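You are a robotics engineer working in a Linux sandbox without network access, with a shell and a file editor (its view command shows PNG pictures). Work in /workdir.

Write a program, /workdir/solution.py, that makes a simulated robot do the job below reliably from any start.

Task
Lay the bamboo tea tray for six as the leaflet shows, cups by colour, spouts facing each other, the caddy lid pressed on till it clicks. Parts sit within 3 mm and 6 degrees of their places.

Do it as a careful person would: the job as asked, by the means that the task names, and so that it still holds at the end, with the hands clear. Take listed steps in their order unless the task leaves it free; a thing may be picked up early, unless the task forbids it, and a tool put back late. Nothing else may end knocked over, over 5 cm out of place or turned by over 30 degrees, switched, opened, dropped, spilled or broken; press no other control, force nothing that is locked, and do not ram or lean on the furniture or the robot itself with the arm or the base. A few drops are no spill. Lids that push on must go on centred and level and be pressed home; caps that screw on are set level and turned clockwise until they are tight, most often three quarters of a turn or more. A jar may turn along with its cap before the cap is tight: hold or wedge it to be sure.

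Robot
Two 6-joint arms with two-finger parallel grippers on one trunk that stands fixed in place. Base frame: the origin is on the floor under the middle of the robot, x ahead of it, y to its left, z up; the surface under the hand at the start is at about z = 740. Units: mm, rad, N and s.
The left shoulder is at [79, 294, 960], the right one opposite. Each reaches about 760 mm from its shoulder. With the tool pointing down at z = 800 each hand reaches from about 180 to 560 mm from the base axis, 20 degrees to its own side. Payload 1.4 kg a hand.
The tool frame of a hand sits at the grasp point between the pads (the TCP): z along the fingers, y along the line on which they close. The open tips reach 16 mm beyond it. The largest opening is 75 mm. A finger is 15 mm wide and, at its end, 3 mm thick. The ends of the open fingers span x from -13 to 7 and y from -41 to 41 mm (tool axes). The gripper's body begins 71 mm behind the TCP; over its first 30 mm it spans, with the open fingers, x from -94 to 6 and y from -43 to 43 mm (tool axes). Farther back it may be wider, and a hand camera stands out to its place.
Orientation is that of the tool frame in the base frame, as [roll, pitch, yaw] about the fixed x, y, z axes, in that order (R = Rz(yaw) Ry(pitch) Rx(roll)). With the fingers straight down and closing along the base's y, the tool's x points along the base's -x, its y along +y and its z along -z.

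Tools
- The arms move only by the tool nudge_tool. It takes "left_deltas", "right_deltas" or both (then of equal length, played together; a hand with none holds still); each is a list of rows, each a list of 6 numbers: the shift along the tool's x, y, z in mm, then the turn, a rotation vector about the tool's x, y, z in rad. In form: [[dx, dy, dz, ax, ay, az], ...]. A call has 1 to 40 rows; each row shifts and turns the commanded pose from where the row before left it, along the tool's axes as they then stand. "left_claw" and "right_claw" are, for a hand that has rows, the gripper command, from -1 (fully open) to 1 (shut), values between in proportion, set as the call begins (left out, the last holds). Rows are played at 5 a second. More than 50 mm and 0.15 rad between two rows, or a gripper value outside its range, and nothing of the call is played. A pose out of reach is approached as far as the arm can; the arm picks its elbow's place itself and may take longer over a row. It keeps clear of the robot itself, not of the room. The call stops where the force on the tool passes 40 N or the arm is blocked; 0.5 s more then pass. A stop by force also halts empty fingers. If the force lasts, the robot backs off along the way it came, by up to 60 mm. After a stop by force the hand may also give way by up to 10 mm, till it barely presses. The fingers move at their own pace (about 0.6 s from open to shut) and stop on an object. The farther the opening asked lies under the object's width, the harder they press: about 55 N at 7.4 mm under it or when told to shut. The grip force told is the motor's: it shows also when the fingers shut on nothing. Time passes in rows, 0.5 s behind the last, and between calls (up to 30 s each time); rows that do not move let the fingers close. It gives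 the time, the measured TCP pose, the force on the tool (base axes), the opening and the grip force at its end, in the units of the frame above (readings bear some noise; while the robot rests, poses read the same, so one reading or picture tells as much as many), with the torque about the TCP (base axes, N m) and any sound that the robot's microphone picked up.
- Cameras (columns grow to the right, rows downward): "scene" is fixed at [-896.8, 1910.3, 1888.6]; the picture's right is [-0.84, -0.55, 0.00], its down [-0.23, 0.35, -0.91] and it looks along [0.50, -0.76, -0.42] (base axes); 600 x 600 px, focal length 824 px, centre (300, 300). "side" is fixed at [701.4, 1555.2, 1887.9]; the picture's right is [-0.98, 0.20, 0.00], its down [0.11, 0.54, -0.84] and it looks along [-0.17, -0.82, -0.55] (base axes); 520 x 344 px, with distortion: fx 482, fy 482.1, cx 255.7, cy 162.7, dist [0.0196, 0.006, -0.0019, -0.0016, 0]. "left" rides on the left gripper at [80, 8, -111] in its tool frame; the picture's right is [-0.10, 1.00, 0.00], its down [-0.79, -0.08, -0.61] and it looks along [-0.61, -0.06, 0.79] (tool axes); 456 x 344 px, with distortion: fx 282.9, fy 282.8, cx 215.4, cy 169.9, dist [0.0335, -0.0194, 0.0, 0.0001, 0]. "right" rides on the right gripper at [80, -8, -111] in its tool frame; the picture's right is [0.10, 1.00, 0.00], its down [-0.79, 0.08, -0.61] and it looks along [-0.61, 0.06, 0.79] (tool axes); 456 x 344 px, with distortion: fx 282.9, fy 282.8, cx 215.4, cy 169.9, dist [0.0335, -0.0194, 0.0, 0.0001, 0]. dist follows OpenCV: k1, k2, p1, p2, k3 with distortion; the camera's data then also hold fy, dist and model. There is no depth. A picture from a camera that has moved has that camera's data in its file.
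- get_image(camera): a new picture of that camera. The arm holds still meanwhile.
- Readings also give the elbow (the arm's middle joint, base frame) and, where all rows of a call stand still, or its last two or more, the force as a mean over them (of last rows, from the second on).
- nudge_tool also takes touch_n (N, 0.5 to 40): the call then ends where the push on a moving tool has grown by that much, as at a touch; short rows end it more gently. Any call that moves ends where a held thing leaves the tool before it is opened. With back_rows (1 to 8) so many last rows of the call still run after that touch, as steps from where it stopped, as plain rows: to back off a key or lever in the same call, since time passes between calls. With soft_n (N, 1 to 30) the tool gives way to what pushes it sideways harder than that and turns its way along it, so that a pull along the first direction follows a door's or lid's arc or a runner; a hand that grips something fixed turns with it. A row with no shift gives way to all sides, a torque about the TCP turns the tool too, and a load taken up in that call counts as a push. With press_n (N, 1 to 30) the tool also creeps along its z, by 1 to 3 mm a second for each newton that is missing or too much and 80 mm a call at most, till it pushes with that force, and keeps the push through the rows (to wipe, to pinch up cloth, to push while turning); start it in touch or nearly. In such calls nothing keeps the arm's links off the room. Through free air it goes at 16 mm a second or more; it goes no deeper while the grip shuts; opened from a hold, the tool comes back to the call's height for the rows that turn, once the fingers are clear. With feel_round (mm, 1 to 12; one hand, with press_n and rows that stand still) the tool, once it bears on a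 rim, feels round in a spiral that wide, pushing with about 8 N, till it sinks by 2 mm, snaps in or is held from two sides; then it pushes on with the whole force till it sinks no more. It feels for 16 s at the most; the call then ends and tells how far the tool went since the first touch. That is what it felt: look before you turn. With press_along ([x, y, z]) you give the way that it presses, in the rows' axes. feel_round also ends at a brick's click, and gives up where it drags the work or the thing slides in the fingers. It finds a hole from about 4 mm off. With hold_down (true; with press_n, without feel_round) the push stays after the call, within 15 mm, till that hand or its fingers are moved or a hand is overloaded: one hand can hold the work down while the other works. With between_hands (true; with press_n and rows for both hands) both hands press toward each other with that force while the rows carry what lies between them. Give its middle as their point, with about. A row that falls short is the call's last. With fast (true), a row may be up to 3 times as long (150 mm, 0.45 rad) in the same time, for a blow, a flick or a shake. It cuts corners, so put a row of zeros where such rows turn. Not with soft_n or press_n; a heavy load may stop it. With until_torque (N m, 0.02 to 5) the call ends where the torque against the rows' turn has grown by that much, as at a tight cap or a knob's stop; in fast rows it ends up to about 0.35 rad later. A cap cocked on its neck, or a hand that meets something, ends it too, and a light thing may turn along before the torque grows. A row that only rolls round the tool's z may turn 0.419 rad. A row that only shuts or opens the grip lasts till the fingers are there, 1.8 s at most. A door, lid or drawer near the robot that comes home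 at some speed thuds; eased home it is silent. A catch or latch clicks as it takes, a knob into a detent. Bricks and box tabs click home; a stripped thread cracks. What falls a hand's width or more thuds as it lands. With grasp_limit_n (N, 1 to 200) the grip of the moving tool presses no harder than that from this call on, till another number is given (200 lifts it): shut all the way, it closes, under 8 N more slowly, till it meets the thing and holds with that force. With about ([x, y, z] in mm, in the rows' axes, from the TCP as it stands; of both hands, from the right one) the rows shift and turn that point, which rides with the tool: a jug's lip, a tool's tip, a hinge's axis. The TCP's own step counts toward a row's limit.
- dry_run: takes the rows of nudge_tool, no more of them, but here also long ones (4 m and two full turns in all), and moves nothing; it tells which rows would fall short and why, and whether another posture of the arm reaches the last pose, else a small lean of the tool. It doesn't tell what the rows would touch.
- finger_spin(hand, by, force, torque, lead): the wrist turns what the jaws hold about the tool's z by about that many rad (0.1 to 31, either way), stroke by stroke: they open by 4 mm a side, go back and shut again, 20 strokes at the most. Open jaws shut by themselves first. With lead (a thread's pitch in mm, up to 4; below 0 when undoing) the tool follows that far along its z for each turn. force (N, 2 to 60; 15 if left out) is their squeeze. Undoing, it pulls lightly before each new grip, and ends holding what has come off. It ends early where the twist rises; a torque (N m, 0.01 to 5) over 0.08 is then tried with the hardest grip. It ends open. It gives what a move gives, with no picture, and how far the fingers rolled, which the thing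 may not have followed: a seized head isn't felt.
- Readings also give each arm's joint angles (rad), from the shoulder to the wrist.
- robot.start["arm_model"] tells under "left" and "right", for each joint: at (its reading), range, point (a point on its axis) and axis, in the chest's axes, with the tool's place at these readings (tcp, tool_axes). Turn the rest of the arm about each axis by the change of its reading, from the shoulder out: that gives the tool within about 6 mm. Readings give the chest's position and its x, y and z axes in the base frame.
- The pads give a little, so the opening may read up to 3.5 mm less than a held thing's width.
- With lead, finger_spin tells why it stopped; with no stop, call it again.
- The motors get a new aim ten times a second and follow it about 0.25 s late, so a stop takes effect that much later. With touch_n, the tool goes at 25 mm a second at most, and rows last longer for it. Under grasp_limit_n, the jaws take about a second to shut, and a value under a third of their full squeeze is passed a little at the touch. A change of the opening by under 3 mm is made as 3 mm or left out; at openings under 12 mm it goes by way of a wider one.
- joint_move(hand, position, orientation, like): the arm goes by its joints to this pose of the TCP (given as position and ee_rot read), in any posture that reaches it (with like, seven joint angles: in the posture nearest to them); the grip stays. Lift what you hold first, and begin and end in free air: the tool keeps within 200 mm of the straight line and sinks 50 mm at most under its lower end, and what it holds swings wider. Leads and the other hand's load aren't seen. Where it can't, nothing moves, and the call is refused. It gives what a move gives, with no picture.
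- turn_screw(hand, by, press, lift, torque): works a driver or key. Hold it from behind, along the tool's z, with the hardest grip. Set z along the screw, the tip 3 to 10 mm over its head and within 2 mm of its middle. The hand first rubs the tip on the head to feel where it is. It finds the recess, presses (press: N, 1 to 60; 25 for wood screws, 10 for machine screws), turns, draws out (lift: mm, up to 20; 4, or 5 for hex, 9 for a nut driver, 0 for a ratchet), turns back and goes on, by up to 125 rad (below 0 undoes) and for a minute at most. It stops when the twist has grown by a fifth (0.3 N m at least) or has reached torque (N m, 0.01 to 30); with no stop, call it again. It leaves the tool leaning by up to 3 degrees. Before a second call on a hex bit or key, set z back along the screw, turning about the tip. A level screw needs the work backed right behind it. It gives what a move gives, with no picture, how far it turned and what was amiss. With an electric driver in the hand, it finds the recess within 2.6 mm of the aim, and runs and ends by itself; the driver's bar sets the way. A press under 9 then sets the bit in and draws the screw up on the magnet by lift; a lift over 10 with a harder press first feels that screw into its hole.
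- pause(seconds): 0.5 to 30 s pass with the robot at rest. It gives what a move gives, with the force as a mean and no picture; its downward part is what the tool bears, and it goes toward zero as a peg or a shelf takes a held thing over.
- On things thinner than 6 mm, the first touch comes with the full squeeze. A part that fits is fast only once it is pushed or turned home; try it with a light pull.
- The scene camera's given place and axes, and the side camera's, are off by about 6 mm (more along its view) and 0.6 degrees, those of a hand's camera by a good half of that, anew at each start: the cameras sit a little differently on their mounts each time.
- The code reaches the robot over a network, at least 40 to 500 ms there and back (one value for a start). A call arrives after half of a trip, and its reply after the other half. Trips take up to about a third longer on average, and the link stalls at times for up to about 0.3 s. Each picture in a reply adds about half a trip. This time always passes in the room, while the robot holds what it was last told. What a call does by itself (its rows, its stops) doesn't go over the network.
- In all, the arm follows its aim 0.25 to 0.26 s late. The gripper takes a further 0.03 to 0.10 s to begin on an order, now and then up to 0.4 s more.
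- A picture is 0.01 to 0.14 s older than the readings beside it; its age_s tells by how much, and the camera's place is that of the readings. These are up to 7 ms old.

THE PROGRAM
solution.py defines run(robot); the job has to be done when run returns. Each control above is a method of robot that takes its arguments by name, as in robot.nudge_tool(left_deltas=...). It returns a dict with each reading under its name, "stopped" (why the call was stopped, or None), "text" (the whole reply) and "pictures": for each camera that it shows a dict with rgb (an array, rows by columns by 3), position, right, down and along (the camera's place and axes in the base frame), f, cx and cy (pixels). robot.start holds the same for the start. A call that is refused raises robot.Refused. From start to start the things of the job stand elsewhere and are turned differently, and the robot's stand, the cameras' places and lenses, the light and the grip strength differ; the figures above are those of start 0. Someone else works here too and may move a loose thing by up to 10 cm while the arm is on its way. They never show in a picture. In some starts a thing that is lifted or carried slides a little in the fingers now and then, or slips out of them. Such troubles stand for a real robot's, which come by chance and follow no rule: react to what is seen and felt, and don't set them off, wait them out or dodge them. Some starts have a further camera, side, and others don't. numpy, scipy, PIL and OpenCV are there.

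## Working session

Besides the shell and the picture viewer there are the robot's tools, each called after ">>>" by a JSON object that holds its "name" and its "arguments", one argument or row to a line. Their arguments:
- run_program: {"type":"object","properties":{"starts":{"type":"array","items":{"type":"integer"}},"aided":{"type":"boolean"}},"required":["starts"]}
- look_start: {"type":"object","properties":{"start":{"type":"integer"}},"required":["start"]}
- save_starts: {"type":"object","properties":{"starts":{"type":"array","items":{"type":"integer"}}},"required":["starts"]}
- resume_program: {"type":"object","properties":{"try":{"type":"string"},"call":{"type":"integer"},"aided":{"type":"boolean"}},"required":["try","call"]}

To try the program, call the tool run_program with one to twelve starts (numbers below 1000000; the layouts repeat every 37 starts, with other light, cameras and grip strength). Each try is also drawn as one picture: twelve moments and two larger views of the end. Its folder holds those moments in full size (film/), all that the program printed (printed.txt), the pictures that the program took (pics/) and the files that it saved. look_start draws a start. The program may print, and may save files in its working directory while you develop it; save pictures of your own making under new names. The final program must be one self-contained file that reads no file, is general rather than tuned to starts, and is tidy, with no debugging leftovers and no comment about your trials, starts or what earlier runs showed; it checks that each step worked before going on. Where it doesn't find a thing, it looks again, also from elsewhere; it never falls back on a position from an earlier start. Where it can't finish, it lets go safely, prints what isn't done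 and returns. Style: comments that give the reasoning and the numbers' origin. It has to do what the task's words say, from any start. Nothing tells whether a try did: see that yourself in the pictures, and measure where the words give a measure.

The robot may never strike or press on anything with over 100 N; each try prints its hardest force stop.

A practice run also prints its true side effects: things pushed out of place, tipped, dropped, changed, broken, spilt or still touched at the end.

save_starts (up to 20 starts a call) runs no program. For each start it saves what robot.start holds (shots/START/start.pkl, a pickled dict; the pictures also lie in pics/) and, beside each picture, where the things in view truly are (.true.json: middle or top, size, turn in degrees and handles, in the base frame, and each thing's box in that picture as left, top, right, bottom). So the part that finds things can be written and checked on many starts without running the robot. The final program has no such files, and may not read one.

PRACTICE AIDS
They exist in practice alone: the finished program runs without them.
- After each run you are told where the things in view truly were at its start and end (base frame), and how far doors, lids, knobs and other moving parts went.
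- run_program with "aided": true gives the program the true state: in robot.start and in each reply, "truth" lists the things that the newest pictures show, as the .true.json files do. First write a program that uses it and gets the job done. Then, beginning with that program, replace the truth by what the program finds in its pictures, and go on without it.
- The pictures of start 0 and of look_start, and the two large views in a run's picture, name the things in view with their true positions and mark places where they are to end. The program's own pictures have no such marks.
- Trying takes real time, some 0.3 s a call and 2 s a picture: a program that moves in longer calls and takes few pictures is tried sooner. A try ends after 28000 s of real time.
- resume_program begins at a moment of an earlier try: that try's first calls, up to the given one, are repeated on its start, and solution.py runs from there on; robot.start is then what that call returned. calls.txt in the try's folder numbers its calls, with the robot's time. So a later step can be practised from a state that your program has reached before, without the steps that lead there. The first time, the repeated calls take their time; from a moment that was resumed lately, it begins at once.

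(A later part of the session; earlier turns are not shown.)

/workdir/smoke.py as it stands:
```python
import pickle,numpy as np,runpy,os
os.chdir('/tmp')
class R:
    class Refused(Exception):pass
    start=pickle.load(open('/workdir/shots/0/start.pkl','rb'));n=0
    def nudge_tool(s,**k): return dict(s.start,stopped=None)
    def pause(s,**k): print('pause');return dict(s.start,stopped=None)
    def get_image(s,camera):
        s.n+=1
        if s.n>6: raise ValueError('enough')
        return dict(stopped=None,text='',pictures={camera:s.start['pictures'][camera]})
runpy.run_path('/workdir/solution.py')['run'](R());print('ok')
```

View /workdir/v/k5.png

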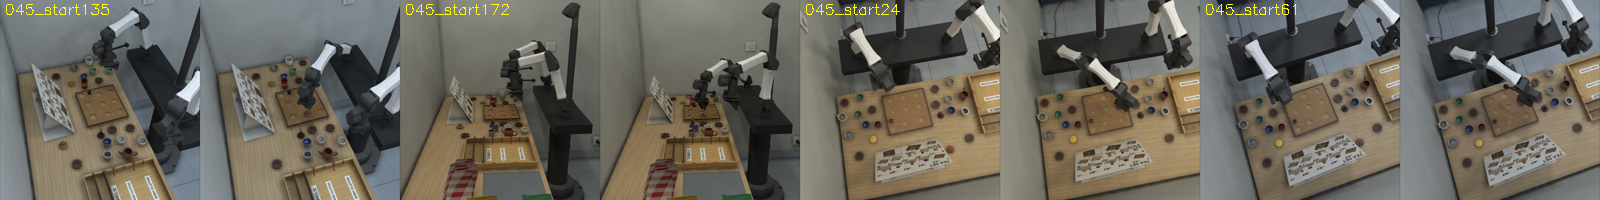

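```bash
cd /workdir; cat build.sh; cat chk.py | head -60; cat k5.py; cat i10.py; for d in runs/045_start*; do echo == $d; tail -25 $d/dev.txt | cut -c1-200; done
```

```text
#!/bin/bash
# build.sh [extra.py]: development build; build.sh final: the plain program
cd /workdir
if [ "$1" = final ]; then cat src/*.py > solution.py; else cat src/*.py devdrv.py $1 > solution.py; fi
python3 -m py_compile solution.py && wc -l solution.py
import numpy as np,math
def check(n,tray,yaw,stands,cups,pot,potyaw,inf,lid):
    a=math.radians(yaw);R=np.array([[math.cos(a),-math.sin(a)],[math.sin(a),math.cos(a)]]);T=lambda p:np.array(tray)+R@p
    S=[T([x,y]) for y in(-15,-97) for x in(-92,0,92)];col='gwbbgw'
    es=max(min(np.linalg.norm(np.array(s)-p) for s in stands) for p in S)
    ec=max(min(np.linalg.norm(np.array(q)-p) for k,*q in cups if k==c) for p,c in zip(S,col))
    P=T([-84,82]);b=math.radians(potyaw);axis=np.array(pot)+2.3*np.array([math.cos(b),math.sin(b)])
    print(n,'stands %.1f cups %.1f pot %.1f (%+d deg) infuser %.1f lid %.1f'%(es,ec,np.linalg.norm(axis-P),(potyaw-yaw+180)%360-180,np.linalg.norm(inf-P),np.linalg.norm(lid-P)))
if __name__=='__main__':
  check(24,(481,-51),-88,[(380,37),(466,-53),(463,40),(388,-147),(385,-56),(470,-144)],[('g',464,40),('w',388,-148),('b',470,-144),('b',381,36),('g',385,-55),('w',467,-53)],(560,39),-82,(560,36),(785,182))
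  check(25,(475,-5),-90,[(377,87),(377,-5),(461,88),(461,-97),(461,-6),(378,-98)],[('g',461,87),('w',461,-7),('b',461,-97),('b',378,86),('g',378,-6),('w',378,-98)],(558,81),-91,(558,79),(558,78))
  check(26,(414,-2),-90,[(317,89),(318,-95),(400,90),(317,-2),(400,-95),(400,-3)],[('g',400,90),('w',400,-3),('b',400,-95),('b',317,89),('g',318,-2),('w',318,-96)],(497,83),-90,(497,81),(497,80))
  check(27,(375,-105),-90,[(279,-13),(278,-105),(360,-106),(278,-198),(360,-13),(359,-197)],[('g',278,-106),('w',278,-199),('b',360,-197),('b',278,-13),('g',360,-14),('w',361,-107)],(458,-19),-91,(457,-22),(457,-22))
  check(28,(461,-22),-90,[(446,-23),(364,-23),(363,69),(365,-116),(446,70),(447,-114)],[('g',447,71),('w',446,-24),('b',448,-114),('b',363,69),('g',365,-22),('w',365,-117)],(542,64),-89,(541,62),(540,62))
  check(29,(388,4),-87,[(372,3),(296,-93),(369,95),(291,-1),(377,-90),(286,90)],[('g',369,95),('w',373,2),('b',286,91),('b',378,-90),('g',291,-2),('w',296,-94)],(464,93),-87,(465,91),(465,91))
  check(30,(408,-6),-87,[(306,80),(312,-10),(398,-99),(315,-104),(393,-8),(389,84)],[('g',390,84),('w',394,-7),('b',398,-98),('b',307,80),('g',312,-10),('w',315,-104)],(486,84),-87,(485,80),(486,80))
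  check(31,(432,-4),-90,[(335,87),(335,-96),(417,-4),(417,-96),(418,89),(335,-5)],[('g',418,90),('w',336,-97),('b',417,-95),('b',336,87),('g',335,-4),('w',417,-4)],(515,81),-90,(515,78),(515,78))
  check(32,(383,-1),-90,[(286,90),(287,-94),(367,-1),(286,-1),(368,-94),(368,91)],[('g',369,91),('w',287,-95),('b',286,89),('b',368,-93),('g',286,-1),('w',368,-1)],(465,85),-90,(465,83),(464,83))
  check(33,(437,3),-87,[(418,95),(344,-94),(335,90),(427,-90),(421,3),(340,-1)],[('g',419,95),('w',344,-95),('b',428,-89),('b',334,90),('g',340,-2),('w',421,3)],(514,93),-87,(514,90),(514,90))
  check(34,(431,0),93,[(442,92),(447,0),(529,5),(451,-92),(525,97),(533,-87)],[('g',530,6),('w',525,96),('b',534,-87),('b',441,92),('g',451,-92),('w',447,-1)],(353,-91),92,(352,-88),(351,-87))
  check(35,(462,-39),-91,[(366,54),(365,-130),(450,53),(365,-38),(448,-40),(446,-131)],[('g',451,53),('w',449,-40),('b',446,-131),('b',366,54),('g',366,-38),('w',365,-131)],(547,45),-92,(546,42),(546,41))
import cv2,glob,sys,numpy as np
ims=[]
for d in sorted(sum([glob.glob(f'runs/{r}_start*') for r in sys.argv[1:]],[])):
    f=cv2.imread(d+'/film.png');a=f[0:200,60:260];b=f[400:600,1020:1220]
    im=np.hstack([a,b]);cv2.putText(im,d[5:],(4,14),0,.5,(0,255,255),1);ims.append(im)
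while len(ims)%4: ims.append(ims[0]*0)
cv2.imwrite('v/k5.png',np.vstack([np.hstack(ims[i:i+4]) for i in range(0,len(ims),4)]))
import cv2,glob,sys,numpy as np,os
ims=[]
for d in sorted(glob.glob('runs/%s_*'%sys.argv[1])):
    f=sorted(glob.glob(d+'/pics/*.png'),key=lambda s:int(os.path.basename(s).split('_')[0]))[int(sys.argv[2]) if sys.argv[2:] else -1]
    im=np.ascontiguousarray(cv2.imread(f)[::-1,::-1][80:]);im=(255*(im/255)**.75).astype('u1');cv2.putText(im,d[9:],(4,14),0,.5,(255,255,0),1);ims.append(im)
while len(ims)%3: ims.append(ims[0]*0)
cv2.imwrite('v/a.png',np.vstack([np.hstack(ims[i:i+3]) for i in range(0,len(ims),3)]))
== runs/045_start135
 186.0 #72   move 3 sh 0.55 step err [ 0.3 -0.5 -1. ] turn 4
 187.2 #73   move 2 sh 0.56 step err [ 0.5 -0.5 -0.9] turn 4
 187.2 #73   lower 0.1
 188.7 #74   grip 0 -> 13.9 force [-1.6  0.2  2.4]
 190.8 #75   move 7 sh 0.48 steer err [-3.  -0.8 -3. ] turn 12
 193.9 #76   move 10 sh 0.94 steer err [-0.2  0.1 -2.7] turn 12
 193.9 #77   look tool[ 0.  -1.2  0.5] held[-0.1 -0.1 -1.4][ 0.2 -0.7 -0.1] sup 59/67 | over seat(rad,tan,z)[-1.3 -0.8 22.2] lean 0.6 tray 202/252 
 193.9 #77   line up [0. 0. 0.] q [ 73.3  93.9 106.9  75.5  -3.5  10.2]
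 196.4 #78   move 4 sh 0.97 steer err [-2.4  1.  -1.6] turn 15
 196.4 #79   look tool[-0.1 -0.3 -0.2] held[ 0.2 -0.  -0.2][-0.   0.3  0. ] sup 54/67 | over seat(rad,tan,z)[-3.   0.7 13.3] lean 1.2 tray 212/269 
 200.2 #80   move 11 sh 0.99 hop err [-1.9  0.  -3.6] turn 18
 200.2 #81   look tool[0.3 0.  0.1] held[ 0.  -0.1 -0. ][ 0.2 -0.1 -0.1] sup 47/67 | over seat(rad,tan,z)[-1.7 -0.1  1.1] lean 1.3 tray 215/260 
 204.3 #82   move 11 sh 0.99 hop err [ 0.7 -0.1  0.3] turn 11
 204.3 #83   look tool[-0.1 -0.2 -0.1] held[ 0.   0.  -0.1][ 0.  -0.1  0. ] sup 51/67 | over seat(rad,tan,z)[ 0.5 -0.1  4.8] lean 0.9 tray 212/271 
 206.2 #84   move 2 sh 0.99 step err [ 0.4 -0.3  0.7] turn 11
 207.4 #85   move 2 sh 1.00 step err [ 1.1 -0.4  1.7] turn 9
 208.6 #86   move 2 sh 1.00 step err [ 0.5 -0.3  2.9] turn 11
 209.7 #87   move 2 sh 1.00 step err [ 0.6 -0.3  4.9] turn 11
 209.7 #87   lower 2.0
 209.7 #88   look tool[-0.1  0.1  0.5] held[ 0.1 -0.1 -0.2][ 0.3 -0.  -0.1] sup 47/67 | over seat(rad,tan,z)[ 0.1 -0.4 -4.8] lean 1.0 tray 216/266 
 211.5 #89   grip 26 -> 25.9 force [0.6 0.5 0.5]
 213.6 #90   move 7 sh 0.95 steer err [ 2.9 -1.1  2.7] turn 4
 213.6 #91   look tool[ 0.1  0.1 -1.7] focus[ 1.6  1.4 -1.4] sup 50/67 tray 174/198 
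 213.6 #91 SITS teapot lid True [-0.3  0.8  0.6] nominal 0.9 lean 0.1  hops 2 dips 1
 213.6 #91 UNDONE []
== runs/045_start172
 168.7 #73   move 12 sh 0.54 hop err [-1.   0.  -1.1] turn 9
 169.8 #74   move 3 sh 0.56 step err [ 0.1 -0.4 -0.9] turn 8
 170.8 #75   move 2 sh 0.56 step err [ 0.  -0.4  0.3] turn 7
 171.5 #76   move 1 sh 0.56 step err [-1.2 -0.8 -0.9] turn 10
 171.5 #76   lower -1.2
 172.7 #77   grip 0 -> 13.9 force [0.4 0.  1.1]
 174.7 #78   move 7 sh 0.48 steer err [-2.1 -0.7 -2.3] turn 12
 177.5 #79   move 10 sh 0.94 steer err [-0.3 -1.  -2.3] turn 10
 177.5 #80   look tool[ 0.  -1.1 -0.2] held[-0.3  0.3 -2. ][-0.7 -1.   0.2] sup 58/66 | over seat(rad,tan,z)[-1.4 -1.6 22.5] lean 0.7 tray 207/260 
 177.5 #80   line up [0. 0. 0.] q [ 73.1  93.9 107.2  75.4  -3.3  10.1]
 179.5 #81   move 4 sh 0.98 steer err [-2.1 -0.7 -2.8] turn 13
 179.5 #82   look tool[-0.   0.2  0.1] held[ 0.2 -0.  -0.2][-0.1  0.2  0. ] sup 52/67 | over seat(rad,tan,z)[-2.3 -0.5 12.5] lean 0.9 tray 216/278 
 182.2 #83   move 8 sh 0.99 hop err [-0.3 -0.6 -1.9] turn 10
 182.2 #84   look tool[ 0.1 -0.1  0.3] held[ 0.1 -0.1 -0.2][ 0.1  0.1 -0. ] sup 51/67 | over seat(rad,tan,z)[-0.5 -0.8  3.1] lean 0.8 tray 223/279 
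 183.7 #85   move 2 sh 0.99 step err [ 0.4 -0.7  0.3] turn 6
 184.6 #86   move 2 sh 1.00 step err [ 0.1 -0.5  0.5] turn 8
 185.6 #87   move 2 sh 1.00 step err [ 0.1 -0.6  1.7] turn 9
 186.6 #88   move 2 sh 1.00 step err [ 0.3 -0.6  4.3] turn 9
 186.6 #88   lower 2.6
 186.6 #89   look tool[-0.1 -0.4 -0.1] held[ 0.  -0.1 -0.2][ 0.2 -0.2 -0.1] sup 48/67 | over seat(rad,tan,z)[-0.5 -1.2 -4.8] lean 0.7 tray 224/278 
 188.0 #90   grip 26 -> 26.0 force [-0.3 -0.6  1. ]
 190.0 #91   move 7 sh 0.97 steer err [ 2.2 -1.3  0.6] turn 6
 190.0 #92   look tool[ 0.1 -0.  -1.5] focus[ 2.2  1.5 -2.1] sup 50/67 tray 185/210 
 190.0 #92 SITS teapot lid True [0.4 0.9 0.3] nominal 1.0 lean 0.1  hops 1 dips 1
 190.0 #92 UNDONE []
== runs/045_start24
 191.5 #76   look tool[ 0.7 -0.9  0.4] focus[ 0.4  0.3 -0.1] sup 42/63 tray 360/438 
 195.7 #77   move 12 sh 0.53 hop err [-0.2  0.8 -1.4] turn 3
 197.1 #78   move 3 sh 0.55 step err [-0.3 -0.2 -0.4] turn 3
 198.2 #79   move 2 sh 0.56 step err [ 0.6 -0.3 -0.6] turn 4
 198.2 #79   lower 0.8
 199.7 #80   grip 0 -> 14.1 force [-0.6 -0.3  2.9]
 201.9 #81   move 7 sh 0.47 steer err [-3.  -1.9 -2.4] turn 12
 204.9 #82   move 10 sh 0.94 steer err [-0.6  0.5 -3.3] turn 11
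 204.9 #83   look tool[ 0.4 -1.   0.1] held[ 0.4  0.1 -1.6][-0.3 -0.7  0.1] sup 58/65 | over seat(rad,tan,z)[-1.7 -0.4 21.3] lean 0.4 tray 204/252 
 204.9 #83   line up [0. 0. 0.] q [ 73.1  93.6 107.7  75.2  -2.6   9.8]
 207.3 #84   move 4 sh 0.96 steer err [-1.2  0.4 -1.1] turn 10
 207.3 #85   look tool[-0.5  0.  -0.3] held[ 0. -0.  0.][-0.   0.1  0. ] sup 52/66 | over seat(rad,tan,z)[-1.7  0.7 13.5] lean 0.7 tray 205/259 
 210.4 #86   move 8 sh 0.98 hop err [-0.9 -0.6 -1.5] turn 11
 210.4 #87   look tool[ 0.3 -0.1  0.4] held[ 0.  -0.  -0.1][ 0.2 -0.1 -0.1] sup 49/65 | over seat(rad,tan,z)[-0.7 -1.   3.5] lean 0.6 tray 219/268 
 212.4 #88   move 2 sh 0.99 step err [-0.8 -0.7 -0.2] turn 12
 213.5 #89   move 2 sh 0.99 step err [ 0.2 -0.8 -0.4] turn 10
 214.7 #90   move 2 sh 0.99 step err [ 0.5 -0.4  1.2] turn 8
 215.9 #91   move 2 sh 1.00 step err [ 0.5 -0.8  3.2] turn 9
 215.9 #91   lower 2.0
 215.9 #92   look tool[-0.3 -0.1  0.3] held[ 0.1 -0.1 -0.2][-0. -0. -0.] sup 49/65 | over seat(rad,tan,z)[ 0.1 -1.2 -5. ] lean 0.5 tray 207/251 
 217.8 #93   grip 26 -> 25.9 force [-0.7 -0.3  1. ]
 220.0 #94   move 7 sh 0.95 steer err [ 1.9 -1.2  0.6] turn 2
 220.0 #95   look tool[ 0.1  0.1 -1.4] focus[ 1.9  1.3 -1.5] sup 53/67 tray 178/200 
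 220.0 #95 SITS teapot lid True [0.2 1.1 0.4] nominal 1.1 lean 0.1  hops 1 dips 1
 220.0 #95 UNDONE []
== runs/045_start61
 270.8 #89   move 12 sh 0.78 hop err [-1.3  1.3 -0.8] turn 7
 274.1 #90   move 11 sh 0.78 hop err [-0.1 -0.7 -0.1] turn 2
 275.7 #91   move 3 sh 0.79 step err [-0.2 -0.8 -0.3] turn 3
 277.1 #92   move 2 sh 0.80 step err [-0.5 -0.8 -0.9] turn 3
 277.1 #92   lower -0.4
 278.8 #93   grip 0 -> 14.0 force [-2.4 -1.2  2.6]
 281.1 #94   move 7 sh 0.74 steer err [-2.  -1.9 -2.8] turn 8
 283.7 #95   move 7 sh 0.92 steer err [-1.   1.5 -1. ] turn 14
 283.7 #96   look tool[-0.  -0.8  0.2] held[ 0.5  0.  -1.3][-0.  -0.7  0. ] sup 61/66 | over seat(rad,tan,z)[-2.1  1.2 38.4] lean 0.3 tray 169/210 
 283.7 #96   line up [0. 0. 0.] q [ 73.2  91.9 104.   80.3  -2.5  10.2]
 286.9 #97   move 5 sh 0.96 steer err [-2.4  2.  -1.8] turn 12
 286.9 #98   look tool[ 0.2 -0.5 -0. ] held[ 0.3 -0.  -0.3][ 0.   0.2 -0. ] sup 52/67 | over seat(rad,tan,z)[-3.   1.3 13.4] lean 0.9 tray 208/265 
 291.3 #99   move 11 sh 0.98 hop err [ 0.4  0.2 -0.7] turn 9
 291.3 #100   look tool[-0.2  0.2  0.3] held[ 0.  -0.  -0.1][ 0.1 -0.1 -0. ] sup 50/67 | over seat(rad,tan,z)[0.2 0.4 4.1] lean 0.6 tray 213/270 
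 293.9 #101   move 2 sh 0.98 step err [-1.2 -0.  -1.2] turn 10
 295.3 #102   move 2 sh 0.99 step err [-1.  -0.3 -0.2] turn 8
 296.7 #103   move 2 sh 0.99 step err [-0.8 -0.3  1.7] turn 9
 298.0 #104   move 1 sh 0.99 step err [-0.8 -0.3  3.5] turn 9
 298.0 #104   lower 1.9
 298.0 #105   look tool[0.1 0.1 0.3] held[-1.7  0.1  1.4][ 0.1  2.2 -0. ] sup 47/67 | over seat(rad,tan,z)[ 1.3 -0.2 -6.1] lean 2.8 tray 219/270 
 300.9 #106   grip 26 -> 26.0 force [-1.1 -1.1  0.2]
 303.3 #107   move 7 sh 0.95 steer err [ 1.9 -0.6  1.6] turn 3
 303.3 #108   look tool[ 0.4 -0.2 -1.5] focus[ 0.  -0.4 -0. ] sup 53/68 tray 175/197 
 303.3 #108 SITS teapot lid True [-0.6  1.2 -0.5] nominal 1.3 lean 0.2  hops 1 dips 1
 303.3 #108 UNDONE []
```

```bash
cd /workdir; pkill -f plansim; cat ps2.txt | cut -c1-100; ./build.sh final; timeout 300 python3 smoke.py 2>&1 | tail -4; awk 'length>120' solution.py | wc -l; grep -n -i -E "start [0-9]|run [0-9]|trial|debug|TODO|open\(|pickle|imwrite|truth" solution.py | head; diff final_v1.py solution.py
```

```text
20 moves 21 ok   59s
2 moves 21 ok   65s
12 moves 23 ok  blue cup[664 309] c103 t0.60 e0.96 via; teapot lid[755 233] c8 t0.99 e0.74; pitcher[
16 moves 22 ok  caddy[ 613 -221] c3 t0.40 e0.94 via; caddy lid[ 640 -369] c4 t0.50 e0.97 via; brush[
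23 moves 21 ok   109s
2586 solution.py
  File "/workdir/smoke.py", line 10, in get_image
    if s.n>6: raise ValueError('enough')
              ^^^^^^^^^^^^^^^^^^^^^^^^^^
ValueError: enough
0
961:    error, trials = arm.mount_error, []
965:        trials.append((sum(support([picture], picture.fingers)[0] for picture in pictures[::3]), error.value))
966:    error.value = max(trials, key=lambda trial: trial[0])[1]
1003:    tray, error, trials = Thing("tray", Tray()), arm.joint_error, []
1010:            trials.append((merit(*support([picture], tray)), picture, tray.pose(), error.value))
1012:    for _, first, guess, error.value in sorted(trials, key=lambda trial: -trial[0])[:3]:
1033:    slack, narrow, trials = picture.slack, picture.slack.spread, []
1039:        trials.append((merit(found, total), slack.value))
1042:    score, best = max(trials, key=lambda trial: trial[0])
1159:    start, trials = thing.rest @ small(thing.error.value), []
1382c1382
<     LEAFLET = 212.0  # half its width; it leans back by 45 degrees
---
>     LEAFLET, SLANT = 212.0, 0.52  # half its width, and how far it leans back (fitted to its corners in pictures)
1484c1484,1485
<         leaflet = np.maximum((z - TABLE - behind) / math.sqrt(2), np.abs(across) - self.LEAFLET) - radius
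---
>         before = (z - TABLE) * math.sin(self.SLANT) - behind * math.cos(self.SLANT)
>         leaflet = np.maximum(before, np.abs(across) - self.LEAFLET) - radius
1529a1531
> FAR_OFF = 690.0  # from an arm's base; level jaws reach little farther
1673a1676,1690
> def stretching_move(room, arms, lid):
>     """A grasp for the teapot's lid where it lies too far off for level jaws.
> 
>     Rolling the wrist swings the camera up from the table, so the hand can point farther out. The knob's bevels suit
>     sloping jaws. It is taken by the pads' low corners, with the lower finger resting on the lid's dome."""
>     kind, there = KINDS[lid.name], lid.pose()
>     knob, columns, moves = apply(there, (kind.tips + 5) * UP), obstacles(room, lid, there), []
>     for arm in arms if min(flat_distance(there, pose(arm.base)) for arm in arms) > FAR_OFF else []:
>         bearing = math.atan2(*(knob - arm.base)[1::-1])
>         for roll, tilt, side in itertools.product(np.arange(0.5, 1.05, 0.05), np.arange(1, 1.25, 0.01), (1, -1)):
>             tool = tool_pose(knob, bearing - 0.2 * side, tilt) @ upright(ORIGIN, roll * side) @ pose([-4, 0, -12])
>             moves.append(Move(tool_cost(room, arm, tool, kind, columns) + 8 * roll ** 2, arm, tool))
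>     return cheapest(moves)
> 
> 
2120,2121c2137,2138
<                   abs(there[2, 3] - place[2, 3]) / min(self.depth / 2, 3.5), self.askew(part) / 0.09]
<         return part.name == self.name and not part.hand and max(errors) < leniency
---
>                   abs(there[2, 3] - place[2, 3]) / min(self.depth / 2, 3.5)]
>         return part.name == self.name and not part.hand and max(errors) < leniency and self.askew(part) < 0.09
2200a2218
>         by_bevels = abs(planned[:3, 2] @ grasp[:3, 1]) > 0.35  # the lid's dome then holds the hand up by 3 or 4 mm
2203c2221
<             if self.lower(arm, ORIGIN, grasp[2, 3], FIRMLY) > 4:
---
>             if self.lower(arm, ORIGIN, grasp[2, 3], FIRMLY) > (7 if by_bevels else 4):
2209c2227
<             # Shutting has centred the part between the pads and laid it along them.
---
>             # Shutting has centred the part between the pads and laid it along them, unless they hold a knob's bevels.
2212c2230
<             there = about(middle, (axis @ across) * np.cross(across, axis)) @ there
---
>             there = there if by_bevels else about(middle, (axis @ across) * np.cross(across, axis)) @ there
2215,2216c2233,2234
<             # Lying down, it may have shown the spout's direction wrongly; it is stood up and looked at first.
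<             part.doubted = bool(part.shape.tubes) and lean_of(there) > FALLEN
---
>             # A grip on bevels is unsure, and a part that lay may have shown its spout's direction wrongly.
>             part.doubted = by_bevels or (bool(part.shape.tubes) and lean_of(there) > FALLEN)
2218a2237,2238
>         if by_bevels:  # it lay far out, where a swing to the side would pass close by the leaflet
>             self.drive(arm, shifted(arm.aim(), (arm.base - arm.aim()[:3, 3]) * [0.15, 0.15, 0]))
2438a2459,2460
>         if move.cost == np.inf and part.name == "teapot lid" and not part.hand:
>             return stretching_move(room, self.arms, part)
```

```bash
cd /workdir; cp solution.py final_v2.py; md5sum solution.py; ls runs | sed 's/.*start//' | sort -n | uniq | tr '\n' ' '; for n in 36 209 246 345 353 335 349 356 361 363 367 350; do echo -n "$n($((n%37))) "; done
```

```text
784bc26d052e5ac640ed76b5b2deab70  solution.py
0 1 2 3 4 5 6 7 8 9 10 11 12 13 14 15 16 17 18 19 20 21 22 23 24 25 26 27 28 29 30 31 32 33 34 35 38 39 40 41 42 44 46 47 49 51 53 54 61 98 135 172 36(36) 209(24) 246(24) 345(12) 353(20) 335(2) 349(16) 356(23) 361(28) 363(30) 367(34) 350(17) 
```

>>> {"name": "run_program", "arguments": {
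  "starts": [36,209,345,353,335,349,356,361,363,367,350]
}}

```text
start 36: the program ran to its end; ended at 1227 s after 667 calls; force stops 0; side effects: none; picture: runs/046_start36/film.png
truly, at the start (base frame, mm): bamboo tea tray middle [393.0, -47.0, 759.0], turned -90.0 degrees; cup stand middle [283.0, 159.0, 748.0], turned -92.0 degrees; green tea cup middle [403.0, -380.0, 758.0], turned -109.0 degrees; cup stand middle [295.0, -259.0, 748.0], turned -179.0 degrees; white tea cup middle [377.0, 242.0, 758.0], turned -1.0 degrees; cup stand middle [400.0, 168.0, 748.0], turned -93.0 degrees; blue tea cup middle [529.0, -385.0, 758.0], turned -23.0 degrees; cup stand middle [407.0, -281.0, 748.0], turned -63.0 degrees; blue tea cup middle [591.0, 135.0, 758.0], turned 156.0 degrees; cup stand middle [494.0, 202.0, 748.0], turned -113.0 degrees; green tea cup middle [311.0, -341.0, 758.0], turned 125.0 degrees; cup stand middle [617.0, -442.0, 748.0], turned -27.0 degrees; white tea cup middle [296.0, 262.0, 758.0], turned -103.0 degrees; clay teapot middle [477.0, 337.0, 771.0], turned 180.0 degrees; tea infuser middle [313.0, 346.0, 762.0], turned -147.0 degrees; teapot lid middle [598.0, 49.0, 755.0], turned -86.0 degrees
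truly, at the end (base frame, mm): bamboo tea tray middle [393.0, -47.0, 759.0], turned -90.0 degrees; cup stand middle [380.0, 44.0, 764.0], turned -93.0 degrees; green tea cup middle [379.0, 45.0, 786.0], turned -35.0 degrees; cup stand middle [295.0, -139.0, 764.0], turned 165.0 degrees; white tea cup middle [296.0, -140.0, 786.0], turned -38.0 degrees; cup stand middle [297.0, 45.0, 764.0], turned -99.0 degrees; blue tea cup middle [298.0, 45.0, 786.0], turned 29.0 degrees; cup stand middle [296.0, -46.0, 764.0], turned -32.0 degrees; blue tea cup middle [378.0, -141.0, 786.0], turned 124.0 degrees; cup stand middle [379.0, -48.0, 764.0], turned -132.0 degrees; green tea cup middle [297.0, -46.0, 786.0], turned -167.0 degrees; cup stand middle [378.0, -140.0, 764.0], turned -13.0 degrees; white tea cup middle [379.0, -49.0, 786.0], turned -134.0 degrees; clay teapot middle [476.0, 38.0, 787.0], turned -91.0 degrees; tea infuser middle [476.0, 35.0, 798.0], turned 130.0 degrees; teapot lid middle [477.0, 35.0, 829.0], turned -72.0 degrees
Trying again, as the strainer has been moved.
Trying again, as the strainer is not where it was.
The tray is laid.

start 209: the program ran to its end; ended at 1870 s after 996 calls; force stops 0; side effects: none; picture: runs/046_start209/film.png
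truly, at the start (base frame, mm): bamboo tea tray middle [481.0, -51.0, 759.0], turned -88.0 degrees; cup stand middle [360.0, 175.0, 748.0], turned -50.0 degrees; green tea cup middle [446.0, -379.0, 758.0], turned -60.0 degrees; cup stand middle [427.0, -283.0, 748.0], turned -165.0 degrees; white tea cup middle [449.0, 249.0, 758.0], turned 68.0 degrees; cup stand middle [471.0, 156.0, 748.0], turned -90.0 degrees; blue tea cup middle [525.0, -337.0, 758.0], turned -91.0 degrees; cup stand middle [343.0, -463.0, 748.0], turned 90.0 degrees; blue tea cup middle [533.0, 245.0, 758.0], turned -90.0 degrees; cup stand middle [735.0, 326.0, 748.0], turned -150.0 degrees; green tea cup middle [329.0, -349.0, 758.0], turned -77.0 degrees; cup stand middle [717.0, -411.0, 748.0], turned 22.0 degrees; white tea cup middle [332.0, 292.0, 758.0], turned -110.0 degrees; clay teapot middle [444.0, 355.0, 771.0], turned -19.0 degrees; tea infuser middle [558.0, 332.0, 762.0], turned 33.0 degrees; teapot lid middle [785.0, 182.0, 755.0], turned 100.0 degrees
truly, at the end (base frame, mm): bamboo tea tray middle [481.0, -51.0, 759.0], turned -88.0 degrees; cup stand middle [381.0, 36.0, 764.0], turned -55.0 degrees; green tea cup middle [463.0, 40.0, 786.0], turned -12.0 degrees; cup stand middle [466.0, -53.0, 764.0], turned -116.0 degrees; white tea cup middle [388.0, -148.0, 786.0], turned 23.0 degrees; cup stand middle [463.0, 40.0, 764.0], turned -88.0 degrees; blue tea cup middle [470.0, -145.0, 786.0], turned -95.0 degrees; cup stand middle [387.0, -148.0, 764.0], turned 91.0 degrees; blue tea cup middle [381.0, 36.0, 786.0], turned -96.0 degrees; cup stand middle [384.0, -55.0, 764.0], turned 124.0 degrees; green tea cup middle [385.0, -56.0, 786.0], turned -30.0 degrees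; cup stand middle [470.0, -144.0, 764.0], turned 54.0 degrees; white tea cup middle [466.0, -54.0, 786.0], turned -129.0 degrees; clay teapot middle [560.0, 37.0, 787.0], turned -88.0 degrees; tea infuser middle [561.0, 35.0, 798.0], turned -9.0 degrees; teapot lid middle [801.0, 181.0, 755.0], turned 88.0 degrees
Trying again, as the fingers have missed the teapot lid.
Trying again, as the fingers have missed the teapot lid.
Trying again, as the brush does not go into its seat.
Trying again, as the stand does not go into its seat.
Not done: teapot lid.

start 345: the program ran to its end; ended at 1499 s after 862 calls; force stops 0; side effects: none; picture: runs/046_start345/film.png
truly, at the start (base frame, mm): bamboo tea tray middle [475.0, -55.0, 759.0], turned -90.0 degrees; cup stand middle [595.0, 149.0, 748.0], turned 68.0 degrees; green tea cup middle [445.0, -381.0, 758.0], turned 96.0 degrees; cup stand middle [364.0, -261.0, 748.0], turned -95.0 degrees; white tea cup middle [454.0, 240.0, 758.0], turned -84.0 degrees; cup stand middle [488.0, 167.0, 748.0], turned -89.0 degrees; blue tea cup middle [519.0, -365.0, 758.0], turned -77.0 degrees; cup stand middle [453.0, -261.0, 748.0], turned -88.0 degrees; blue tea cup middle [664.0, 309.0, 758.0], turned -12.0 degrees; cup stand middle [529.0, 251.0, 748.0], turned -99.0 degrees; green tea cup middle [368.0, -354.0, 758.0], turned -90.0 degrees; cup stand middle [534.0, -267.0, 748.0], turned -109.0 degrees; white tea cup middle [344.0, 172.0, 758.0], turned 177.0 degrees; clay teapot middle [443.0, 336.0, 771.0], turned 7.0 degrees; tea infuser middle [323.0, 249.0, 762.0], turned 128.0 degrees; teapot lid middle [754.0, 234.0, 755.0], turned -17.0 degrees
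truly, at the end (base frame, mm): bamboo tea tray middle [475.0, -55.0, 759.0], turned -90.0 degrees; cup stand middle [461.0, 37.0, 764.0], turned 75.0 degrees; green tea cup middle [462.0, 38.0, 786.0], turned 134.0 degrees; cup stand middle [461.0, -56.0, 764.0], turned -64.0 degrees; white tea cup middle [461.0, -57.0, 786.0], turned -119.0 degrees; cup stand middle [378.0, -56.0, 764.0], turned -76.0 degrees; blue tea cup middle [461.0, -147.0, 786.0], turned -93.0 degrees; cup stand middle [379.0, -147.0, 764.0], turned -110.0 degrees; blue tea cup middle [378.0, 38.0, 786.0], turned 38.0 degrees; cup stand middle [378.0, 37.0, 764.0], turned -129.0 degrees; green tea cup middle [378.0, -55.0, 786.0], turned -44.0 degrees; cup stand middle [461.0, -148.0, 764.0], turned -109.0 degrees; white tea cup middle [380.0, -147.0, 786.0], turned 147.0 degrees; clay teapot middle [558.0, 31.0, 787.0], turned -89.0 degrees; tea infuser middle [557.0, 28.0, 798.0], turned 136.0 degrees; teapot lid middle [557.0, 28.0, 829.0], turned -24.0 degrees
Trying again, as the infuser is not where it was.
Trying again, as the stand is not where it was.
The tray is laid.

start 353: the program ran to its end; ended at 1241 s after 731 calls; force stops 0; side effects: none; picture: runs/046_start353/film.png
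truly, at the start (base frame, mm): bamboo tea tray middle [443.0, -6.0, 759.0], turned -94.0 degrees; cup stand middle [299.0, 200.0, 748.0], turned -7.0 degrees; green tea cup middle [412.0, -294.0, 758.0], turned -81.0 degrees; cup stand middle [307.0, -217.0, 748.0], turned -90.0 degrees; white tea cup middle [355.0, 277.0, 758.0], turned -84.0 degrees; cup stand middle [528.0, 409.0, 748.0], turned 70.0 degrees; blue tea cup middle [487.0, -297.0, 758.0], turned -91.0 degrees; cup stand middle [401.0, -215.0, 748.0], turned -80.0 degrees; blue tea cup middle [534.0, 298.0, 758.0], turned -74.0 degrees; cup stand middle [451.0, 226.0, 748.0], turned 176.0 degrees; green tea cup middle [321.0, -284.0, 758.0], turned -180.0 degrees; cup stand middle [486.0, -210.0, 748.0], turned -94.0 degrees; white tea cup middle [282.0, 322.0, 758.0], turned 13.0 degrees; clay teapot middle [395.0, 380.0, 771.0], turned 179.0 degrees; tea infuser middle [272.0, 405.0, 762.0], turned 95.0 degrees; teapot lid middle [556.0, 213.0, 755.0], turned -111.0 degrees
truly, at the end (base frame, mm): bamboo tea tray middle [443.0, -6.0, 759.0], turned -94.0 degrees; cup stand middle [428.0, -6.0, 764.0], turned 6.0 degrees; green tea cup middle [437.0, 88.0, 786.0], turned -39.0 degrees; cup stand middle [346.0, 1.0, 764.0], turned -132.0 degrees; white tea cup middle [339.0, -92.0, 786.0], turned -118.0 degrees; cup stand middle [353.0, 92.0, 764.0], turned 90.0 degrees; blue tea cup middle [421.0, -97.0, 786.0], turned -118.0 degrees; cup stand middle [421.0, -97.0, 764.0], turned -153.0 degrees; blue tea cup middle [354.0, 92.0, 786.0], turned -94.0 degrees; cup stand middle [436.0, 88.0, 764.0], turned 170.0 degrees; green tea cup middle [347.0, 1.0, 786.0], turned -137.0 degrees; cup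 stand middle [340.0, -91.0, 764.0], turned -42.0 degrees; white tea cup middle [429.0, -7.0, 786.0], turned -6.0 degrees; clay teapot middle [531.0, 73.0, 787.0], turned -90.0 degrees; tea infuser middle [531.0, 71.0, 798.0], turned -23.0 degrees; teapot lid middle [531.0, 72.0, 829.0], turned -131.0 degrees
Trying again, as the tray is not where it was.
The tray is laid.

start 335: the program ran to its end; ended at 1374 s after 780 calls; force stops 0; side effects: none; picture: runs/046_start335/film.png
truly, at the start (base frame, mm): bamboo tea tray middle [452.0, -16.0, 759.0], turned -89.0 degrees; cup stand middle [387.0, 189.0, 748.0], turned -106.0 degrees; green tea cup middle [408.0, -306.0, 758.0], turned -157.0 degrees; cup stand middle [389.0, -222.0, 748.0], turned -65.0 degrees; white tea cup middle [445.0, 297.0, 758.0], turned 36.0 degrees; cup stand middle [689.0, 294.0, 748.0], turned 114.0 degrees; blue tea cup middle [484.0, -326.0, 758.0], turned -90.0 degrees; cup stand middle [569.0, -388.0, 748.0], turned 152.0 degrees; blue tea cup middle [529.0, 415.0, 758.0], turned -50.0 degrees; cup stand middle [490.0, 203.0, 748.0], turned -80.0 degrees; green tea cup middle [286.0, -237.0, 758.0], turned -59.0 degrees; cup stand middle [497.0, -226.0, 748.0], turned -100.0 degrees; white tea cup middle [293.0, 303.0, 758.0], turned -117.0 degrees; clay teapot middle [392.0, 383.0, 771.0], turned 0.0 degrees; tea infuser middle [290.0, 402.0, 762.0], turned -35.0 degrees; teapot lid middle [585.0, 200.0, 755.0], turned 10.0 degrees
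truly, at the end (base frame, mm): bamboo tea tray middle [452.0, -16.0, 759.0], turned -89.0 degrees; cup stand middle [437.0, -17.0, 764.0], turned -120.0 degrees; green tea cup middle [437.0, 76.0, 786.0], turned -111.0 degrees; cup stand middle [358.0, -110.0, 764.0], turned -43.0 degrees; white tea cup middle [358.0, -111.0, 786.0], turned -9.0 degrees; cup stand middle [436.0, 76.0, 764.0], turned 131.0 degrees; blue tea cup middle [439.0, -109.0, 786.0], turned -110.0 degrees; cup stand middle [439.0, -108.0, 764.0], turned 137.0 degrees; blue tea cup middle [355.0, 73.0, 786.0], turned -162.0 degrees; cup stand middle [354.0, 74.0, 764.0], turned -111.0 degrees; green tea cup middle [357.0, -18.0, 786.0], turned -36.0 degrees; cup stand middle [356.0, -18.0, 764.0], turned -60.0 degrees; white tea cup middle [438.0, -17.0, 786.0], turned 154.0 degrees; clay teapot middle [534.0, 71.0, 787.0], turned -90.0 degrees; tea infuser middle [534.0, 69.0, 798.0], turned -158.0 degrees; teapot lid middle [534.0, 69.0, 829.0], turned -5.0 degrees
Trying again, as the stand has shifted in the fingers.
The tray is laid.

start 349: the program ran to its end; ended at 1751 s after 894 calls; force stops 0; side effects: none; picture: runs/046_start349/film.png
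truly, at the start (base frame, mm): bamboo tea tray middle [459.0, -26.0, 759.0], turned 0.0 degrees; cup stand middle [353.0, 166.0, 748.0], turned -92.0 degrees; green tea cup middle [429.0, -252.0, 758.0], turned -69.0 degrees; cup stand middle [325.0, -221.0, 748.0], turned 138.0 degrees; white tea cup middle [492.0, 175.0, 758.0], turned -70.0 degrees; cup stand middle [675.0, 368.0, 748.0], turned -8.0 degrees; blue tea cup middle [557.0, -347.0, 758.0], turned -52.0 degrees; cup stand middle [651.0, -461.0, 748.0], turned -132.0 degrees; blue tea cup middle [467.0, 280.0, 758.0], turned -83.0 degrees; cup stand middle [710.0, 205.0, 748.0], turned 83.0 degrees; green tea cup middle [373.0, -337.0, 758.0], turned 180.0 degrees; cup stand middle [512.0, -249.0, 748.0], turned -88.0 degrees; white tea cup middle [339.0, 246.0, 758.0], turned -103.0 degrees; clay teapot middle [460.0, 356.0, 771.0], turned -2.0 degrees; tea infuser middle [337.0, 365.0, 762.0], turned -151.0 degrees; teapot lid middle [616.0, 154.0, 755.0], turned -90.0 degrees
truly, at the end (base frame, mm): bamboo tea tray middle [459.0, -26.0, 759.0], turned 0.0 degrees; cup stand middle [366.0, -40.0, 764.0], turned -128.0 degrees; green tea cup middle [367.0, -41.0, 786.0], turned -61.0 degrees; cup stand middle [551.0, -122.0, 764.0], turned 168.0 degrees; white tea cup middle [459.0, -42.0, 786.0], turned -115.0 degrees; cup stand middle [551.0, -40.0, 764.0], turned -55.0 degrees; blue tea cup middle [552.0, -40.0, 786.0], turned -14.0 degrees; cup stand middle [459.0, -41.0, 764.0], turned -74.0 degrees; blue tea cup middle [367.0, -124.0, 786.0], turned -151.0 degrees; cup stand middle [367.0, -123.0, 764.0], turned 31.0 degrees; green tea cup middle [458.0, -123.0, 786.0], turned -142.0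 degrees; cup stand middle [459.0, -123.0, 764.0], turned -51.0 degrees; white tea cup middle [552.0, -122.0, 786.0], turned -155.0 degrees; clay teapot middle [372.0, 56.0, 787.0], turned 0.0 degrees; tea infuser middle [374.0, 56.0, 798.0], turned 178.0 degrees; teapot lid middle [374.0, 55.0, 829.0], turned -114.0 degrees
Trying again, as the brush does not go into its seat.
Trying again, as the brush has shifted in the fingers.
Trying again, as the stand has shifted in the fingers.
Not done: brush.

start 356: the program ran to its end; ended at 1309 s after 756 calls; force stops 0; side effects: none; picture: runs/046_start356/film.png
truly, at the start (base frame, mm): bamboo tea tray middle [440.0, -1.0, 759.0], turned -91.0 degrees; cup stand middle [298.0, 389.0, 748.0], turned -66.0 degrees; green tea cup middle [407.0, -301.0, 758.0], turned -99.0 degrees; cup stand middle [299.0, -211.0, 748.0], turned -152.0 degrees; white tea cup middle [300.0, 215.0, 758.0], turned -88.0 degrees; cup stand middle [399.0, 202.0, 748.0], turned -86.0 degrees; blue tea cup middle [490.0, -269.0, 758.0], turned 88.0 degrees; cup stand middle [387.0, -212.0, 748.0], turned -96.0 degrees; blue tea cup middle [414.0, 292.0, 758.0], turned -69.0 degrees; cup stand middle [489.0, 198.0, 748.0], turned -92.0 degrees; green tea cup middle [288.0, -327.0, 758.0], turned -98.0 degrees; cup stand middle [630.0, -317.0, 748.0], turned 24.0 degrees; white tea cup middle [303.0, 299.0, 758.0], turned -101.0 degrees; clay teapot middle [582.0, 392.0, 771.0], turned 90.0 degrees; tea infuser middle [432.0, 412.0, 762.0], turned 124.0 degrees; teapot lid middle [687.0, 276.0, 755.0], turned -45.0 degrees
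truly, at the end (base frame, mm): bamboo tea tray middle [440.0, -1.0, 759.0], turned -91.0 degrees; cup stand middle [428.0, 92.0, 764.0], turned -128.0 degrees; green tea cup middle [428.0, 92.0, 786.0], turned -55.0 degrees; cup stand middle [342.0, -92.0, 764.0], turned -162.0 degrees; white tea cup middle [426.0, -3.0, 786.0], turned -80.0 degrees; cup stand middle [345.0, 92.0, 764.0], turned -47.0 degrees; blue tea cup middle [423.0, -93.0, 786.0], turned 56.0 degrees; cup stand middle [344.0, 0.0, 764.0], turned -61.0 degrees; blue tea cup middle [346.0, 91.0, 786.0], turned -109.0 degrees; cup stand middle [425.0, -2.0, 764.0], turned -67.0 degrees; green tea cup middle [345.0, 1.0, 786.0], turned -54.0 degrees; cup stand middle [422.0, -93.0, 764.0], turned 23.0 degrees; white tea cup middle [342.0, -93.0, 786.0], turned -148.0 degrees; clay teapot middle [524.0, 82.0, 787.0], turned -92.0 degrees; tea infuser middle [523.0, 80.0, 798.0], turned 48.0 degrees; teapot lid middle [522.0, 80.0, 829.0], turned -55.0 degrees
Trying again, as the teapot is not where it was.
The tray is laid.

start 361: the program ran to its end; ended at 1507 s after 745 calls; force stops 0; side effects: none; picture: runs/046_start361/film.png
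truly, at the start (base frame, mm): bamboo tea tray middle [461.0, -22.0, 759.0], turned -90.0 degrees; cup stand middle [301.0, 209.0, 748.0], turned -90.0 degrees; green tea cup middle [409.0, -295.0, 758.0], turned -89.0 degrees; cup stand middle [310.0, -242.0, 748.0], turned -48.0 degrees; white tea cup middle [380.0, 255.0, 758.0], turned -122.0 degrees; cup stand middle [537.0, 412.0, 748.0], turned 13.0 degrees; blue tea cup middle [482.0, -293.0, 758.0], turned -81.0 degrees; cup stand middle [399.0, -220.0, 748.0], turned -90.0 degrees; blue tea cup middle [460.0, 281.0, 758.0], turned -103.0 degrees; cup stand middle [481.0, 193.0, 748.0], turned -86.0 degrees; green tea cup middle [289.0, -338.0, 758.0], turned -160.0 degrees; cup stand middle [483.0, -217.0, 748.0], turned -90.0 degrees; white tea cup middle [282.0, 328.0, 758.0], turned 55.0 degrees; clay teapot middle [392.0, 396.0, 771.0], turned 2.0 degrees; tea infuser middle [636.0, 373.0, 762.0], turned -10.0 degrees; teapot lid middle [555.0, 205.0, 755.0], turned -99.0 degrees
truly, at the end (base frame, mm): bamboo tea tray middle [461.0, -22.0, 759.0], turned -90.0 degrees; cup stand middle [446.0, -23.0, 764.0], turned -76.0 degrees; green tea cup middle [447.0, 70.0, 786.0], turned -50.0 degrees; cup stand middle [365.0, -23.0, 764.0], turned -30.0 degrees; white tea cup middle [446.0, -24.0, 786.0], turned -172.0 degrees; cup stand middle [364.0, 69.0, 764.0], turned 38.0 degrees; blue tea cup middle [448.0, -114.0, 786.0], turned -102.0 degrees; cup stand middle [448.0, -114.0, 764.0], turned -180.0 degrees; blue tea cup middle [364.0, 68.0, 786.0], turned -141.0 degrees; cup stand middle [446.0, 70.0, 764.0], turned -79.0 degrees; green tea cup middle [365.0, -23.0, 786.0], turned -120.0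 degrees; cup stand middle [365.0, -116.0, 764.0], turned 7.0 degrees; white tea cup middle [365.0, -117.0, 786.0], turned -50.0 degrees; clay teapot middle [542.0, 64.0, 787.0], turned -89.0 degrees; tea infuser middle [543.0, 61.0, 798.0], turned -78.0 degrees; teapot lid middle [542.0, 61.0, 829.0], turned -129.0 degrees
The tray is laid.

start 363: the program ran to its end; ended at 1254 s after 636 calls; force stops 0; side effects: none; picture: runs/046_start363/film.png
truly, at the start (base frame, mm): bamboo tea tray middle [408.0, -6.0, 759.0], turned -87.0 degrees; cup stand middle [296.0, 205.0, 748.0], turned -144.0 degrees; green tea cup middle [478.0, -234.0, 758.0], turned -126.0 degrees; cup stand middle [313.0, -221.0, 748.0], turned -116.0 degrees; white tea cup middle [384.0, 237.0, 758.0], turned -64.0 degrees; cup stand middle [647.0, 370.0, 748.0], turned -120.0 degrees; blue tea cup middle [373.0, -314.0, 758.0], turned -39.0 degrees; cup stand middle [395.0, -217.0, 748.0], turned -90.0 degrees; blue tea cup middle [475.0, 283.0, 758.0], turned -93.0 degrees; cup stand middle [483.0, 207.0, 748.0], turned -90.0 degrees; green tea cup middle [295.0, -301.0, 758.0], turned -174.0 degrees; cup stand middle [557.0, -209.0, 748.0], turned 90.0 degrees; white tea cup middle [391.0, 329.0, 758.0], turned -76.0 degrees; clay teapot middle [518.0, 395.0, 771.0], turned -178.0 degrees; tea infuser middle [290.0, 321.0, 762.0], turned 106.0 degrees; teapot lid middle [559.0, 207.0, 755.0], turned -90.0 degrees
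truly, at the end (base frame, mm): bamboo tea tray middle [408.0, -6.0, 759.0], turned -87.0 degrees; cup stand middle [306.0, 80.0, 764.0], turned -134.0 degrees; green tea cup middle [388.0, 84.0, 786.0], turned -71.0 degrees; cup stand middle [311.0, -11.0, 764.0], turned -104.0 degrees; white tea cup middle [393.0, -8.0, 786.0], turned -90.0 degrees; cup stand middle [397.0, -99.0, 764.0], turned -171.0 degrees; blue tea cup middle [398.0, -99.0, 786.0], turned -52.0 degrees; cup stand middle [315.0, -104.0, 764.0], turned -56.0 degrees; blue tea cup middle [306.0, 80.0, 786.0], turned -130.0 degrees; cup stand middle [388.0, 84.0, 764.0], turned -66.0 degrees; green tea cup middle [311.0, -11.0, 786.0], turned -131.0 degrees; cup stand middle [393.0, -8.0, 764.0], turned 117.0 degrees; white tea cup middle [316.0, -104.0, 786.0], turned -124.0 degrees; clay teapot middle [485.0, 84.0, 787.0], turned -87.0 degrees; tea infuser middle [486.0, 80.0, 798.0], turned 43.0 degrees; teapot lid middle [487.0, 80.0, 829.0], turned -119.0 degrees
The tray is laid.

start 367: the program ran to its end; ended at 1568 s after 784 calls; force stops 0; side effects: none; picture: runs/046_start367/film.png
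truly, at the start (base frame, mm): bamboo tea tray middle [431.0, 0.0, 759.0], turned 93.0 degrees; cup stand middle [268.0, 203.0, 748.0], turned -94.0 degrees; green tea cup middle [386.0, -306.0, 758.0], turned -107.0 degrees; cup stand middle [294.0, -231.0, 748.0], turned -92.0 degrees; white tea cup middle [375.0, 220.0, 758.0], turned -121.0 degrees; cup stand middle [592.0, 414.0, 748.0], turned 72.0 degrees; blue tea cup middle [486.0, -353.0, 758.0], turned -9.0 degrees; cup stand middle [381.0, -216.0, 748.0], turned -89.0 degrees; blue tea cup middle [486.0, 223.0, 758.0], turned -73.0 degrees; cup stand middle [665.0, 282.0, 748.0], turned -18.0 degrees; green tea cup middle [307.0, -304.0, 758.0], turned 0.0 degrees; cup stand middle [481.0, -220.0, 748.0], turned -111.0 degrees; white tea cup middle [289.0, 307.0, 758.0], turned -65.0 degrees; clay teapot middle [414.0, 358.0, 771.0], turned -16.0 degrees; tea infuser middle [286.0, 407.0, 762.0], turned -54.0 degrees; teapot lid middle [584.0, 198.0, 755.0], turned -88.0 degrees
truly, at the end (base frame, mm): bamboo tea tray middle [431.0, 0.0, 759.0], turned 93.0 degrees; cup stand middle [442.0, 92.0, 764.0], turned -60.0 degrees; green tea cup middle [530.0, 5.0, 786.0], turned -75.0 degrees; cup stand middle [447.0, 0.0, 764.0], turned -134.0 degrees; white tea cup middle [524.0, 95.0, 786.0], turned -133.0 degrees; cup stand middle [529.0, 5.0, 764.0], turned 9.0 degrees; blue tea cup middle [534.0, -87.0, 786.0], turned 24.0 degrees; cup stand middle [450.0, -92.0, 764.0], turned -43.0 degrees; blue tea cup middle [441.0, 92.0, 786.0], turned -85.0 degrees; cup stand middle [524.0, 96.0, 764.0], turned -53.0 degrees; green tea cup middle [450.0, -92.0, 786.0], turned 33.0 degrees; cup stand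 middle [533.0, -87.0, 764.0], turned -106.0 degrees; white tea cup middle [448.0, -1.0, 786.0], turned -159.0 degrees; clay teapot middle [352.0, -90.0, 787.0], turned 92.0 degrees; tea infuser middle [353.0, -89.0, 798.0], turned -134.0 degrees; teapot lid middle [353.0, -90.0, 829.0], turned -140.0 degrees
The tray is laid.

start 350: the program ran to its end; ended at 1891 s after 923 calls; force stops 0; side effects: none; picture: runs/046_start350/film.png
truly, at the start (base frame, mm): bamboo tea tray middle [492.0, -109.0, 759.0], turned -89.0 degrees; cup stand middle [335.0, 136.0, 748.0], turned -93.0 degrees; green tea cup middle [467.0, -404.0, 758.0], turned -90.0 degrees; cup stand middle [358.0, -325.0, 748.0], turned 89.0 degrees; white tea cup middle [433.0, 185.0, 758.0], turned -22.0 degrees; cup stand middle [474.0, 95.0, 748.0], turned -73.0 degrees; blue tea cup middle [548.0, -448.0, 758.0], turned -80.0 degrees; cup stand middle [440.0, -315.0, 748.0], turned -84.0 degrees; blue tea cup middle [521.0, 181.0, 758.0], turned 15.0 degrees; cup stand middle [627.0, 298.0, 748.0], turned -76.0 degrees; green tea cup middle [378.0, -415.0, 758.0], turned 93.0 degrees; cup stand middle [693.0, -531.0, 748.0], turned -9.0 degrees; white tea cup middle [350.0, 233.0, 758.0], turned 102.0 degrees; clay teapot middle [475.0, 290.0, 771.0], turned 15.0 degrees; tea infuser middle [343.0, 315.0, 762.0], turned -109.0 degrees; teapot lid middle [604.0, 115.0, 755.0], turned -75.0 degrees
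truly, at the end (base frame, mm): bamboo tea tray middle [492.0, -109.0, 759.0], turned -89.0 degrees; cup stand middle [478.0, -110.0, 764.0], turned -151.0 degrees; green tea cup middle [395.0, -110.0, 786.0], turned -59.0 degrees; cup stand middle [397.0, -202.0, 764.0], turned 103.0 degrees; white tea cup middle [479.0, -110.0, 786.0], turned -42.0 degrees; cup stand middle [393.0, -19.0, 764.0], turned -40.0 degrees; blue tea cup middle [478.0, -201.0, 786.0], turned -94.0 degrees; cup stand middle [478.0, -202.0, 764.0], turned -111.0 degrees; blue tea cup middle [392.0, -20.0, 786.0], turned -7.0 degrees; cup stand middle [476.0, -16.0, 764.0], turned -114.0 degrees; green tea cup middle [476.0, -15.0, 786.0], turned 155.0 degrees; cup stand middle [395.0, -111.0, 764.0], turned 36.0 degrees; white tea cup middle [397.0, -202.0, 786.0], turned 42.0 degrees; clay teapot middle [573.0, -22.0, 787.0], turned -88.0 degrees; tea infuser middle [572.0, -24.0, 798.0], turned 159.0 degrees; teapot lid middle [572.0, -23.0, 829.0], turned -90.0 degrees
Trying again, as the stand has shifted in the fingers.
Trying again, as the green cup is not where it was.
The tray is laid.
```

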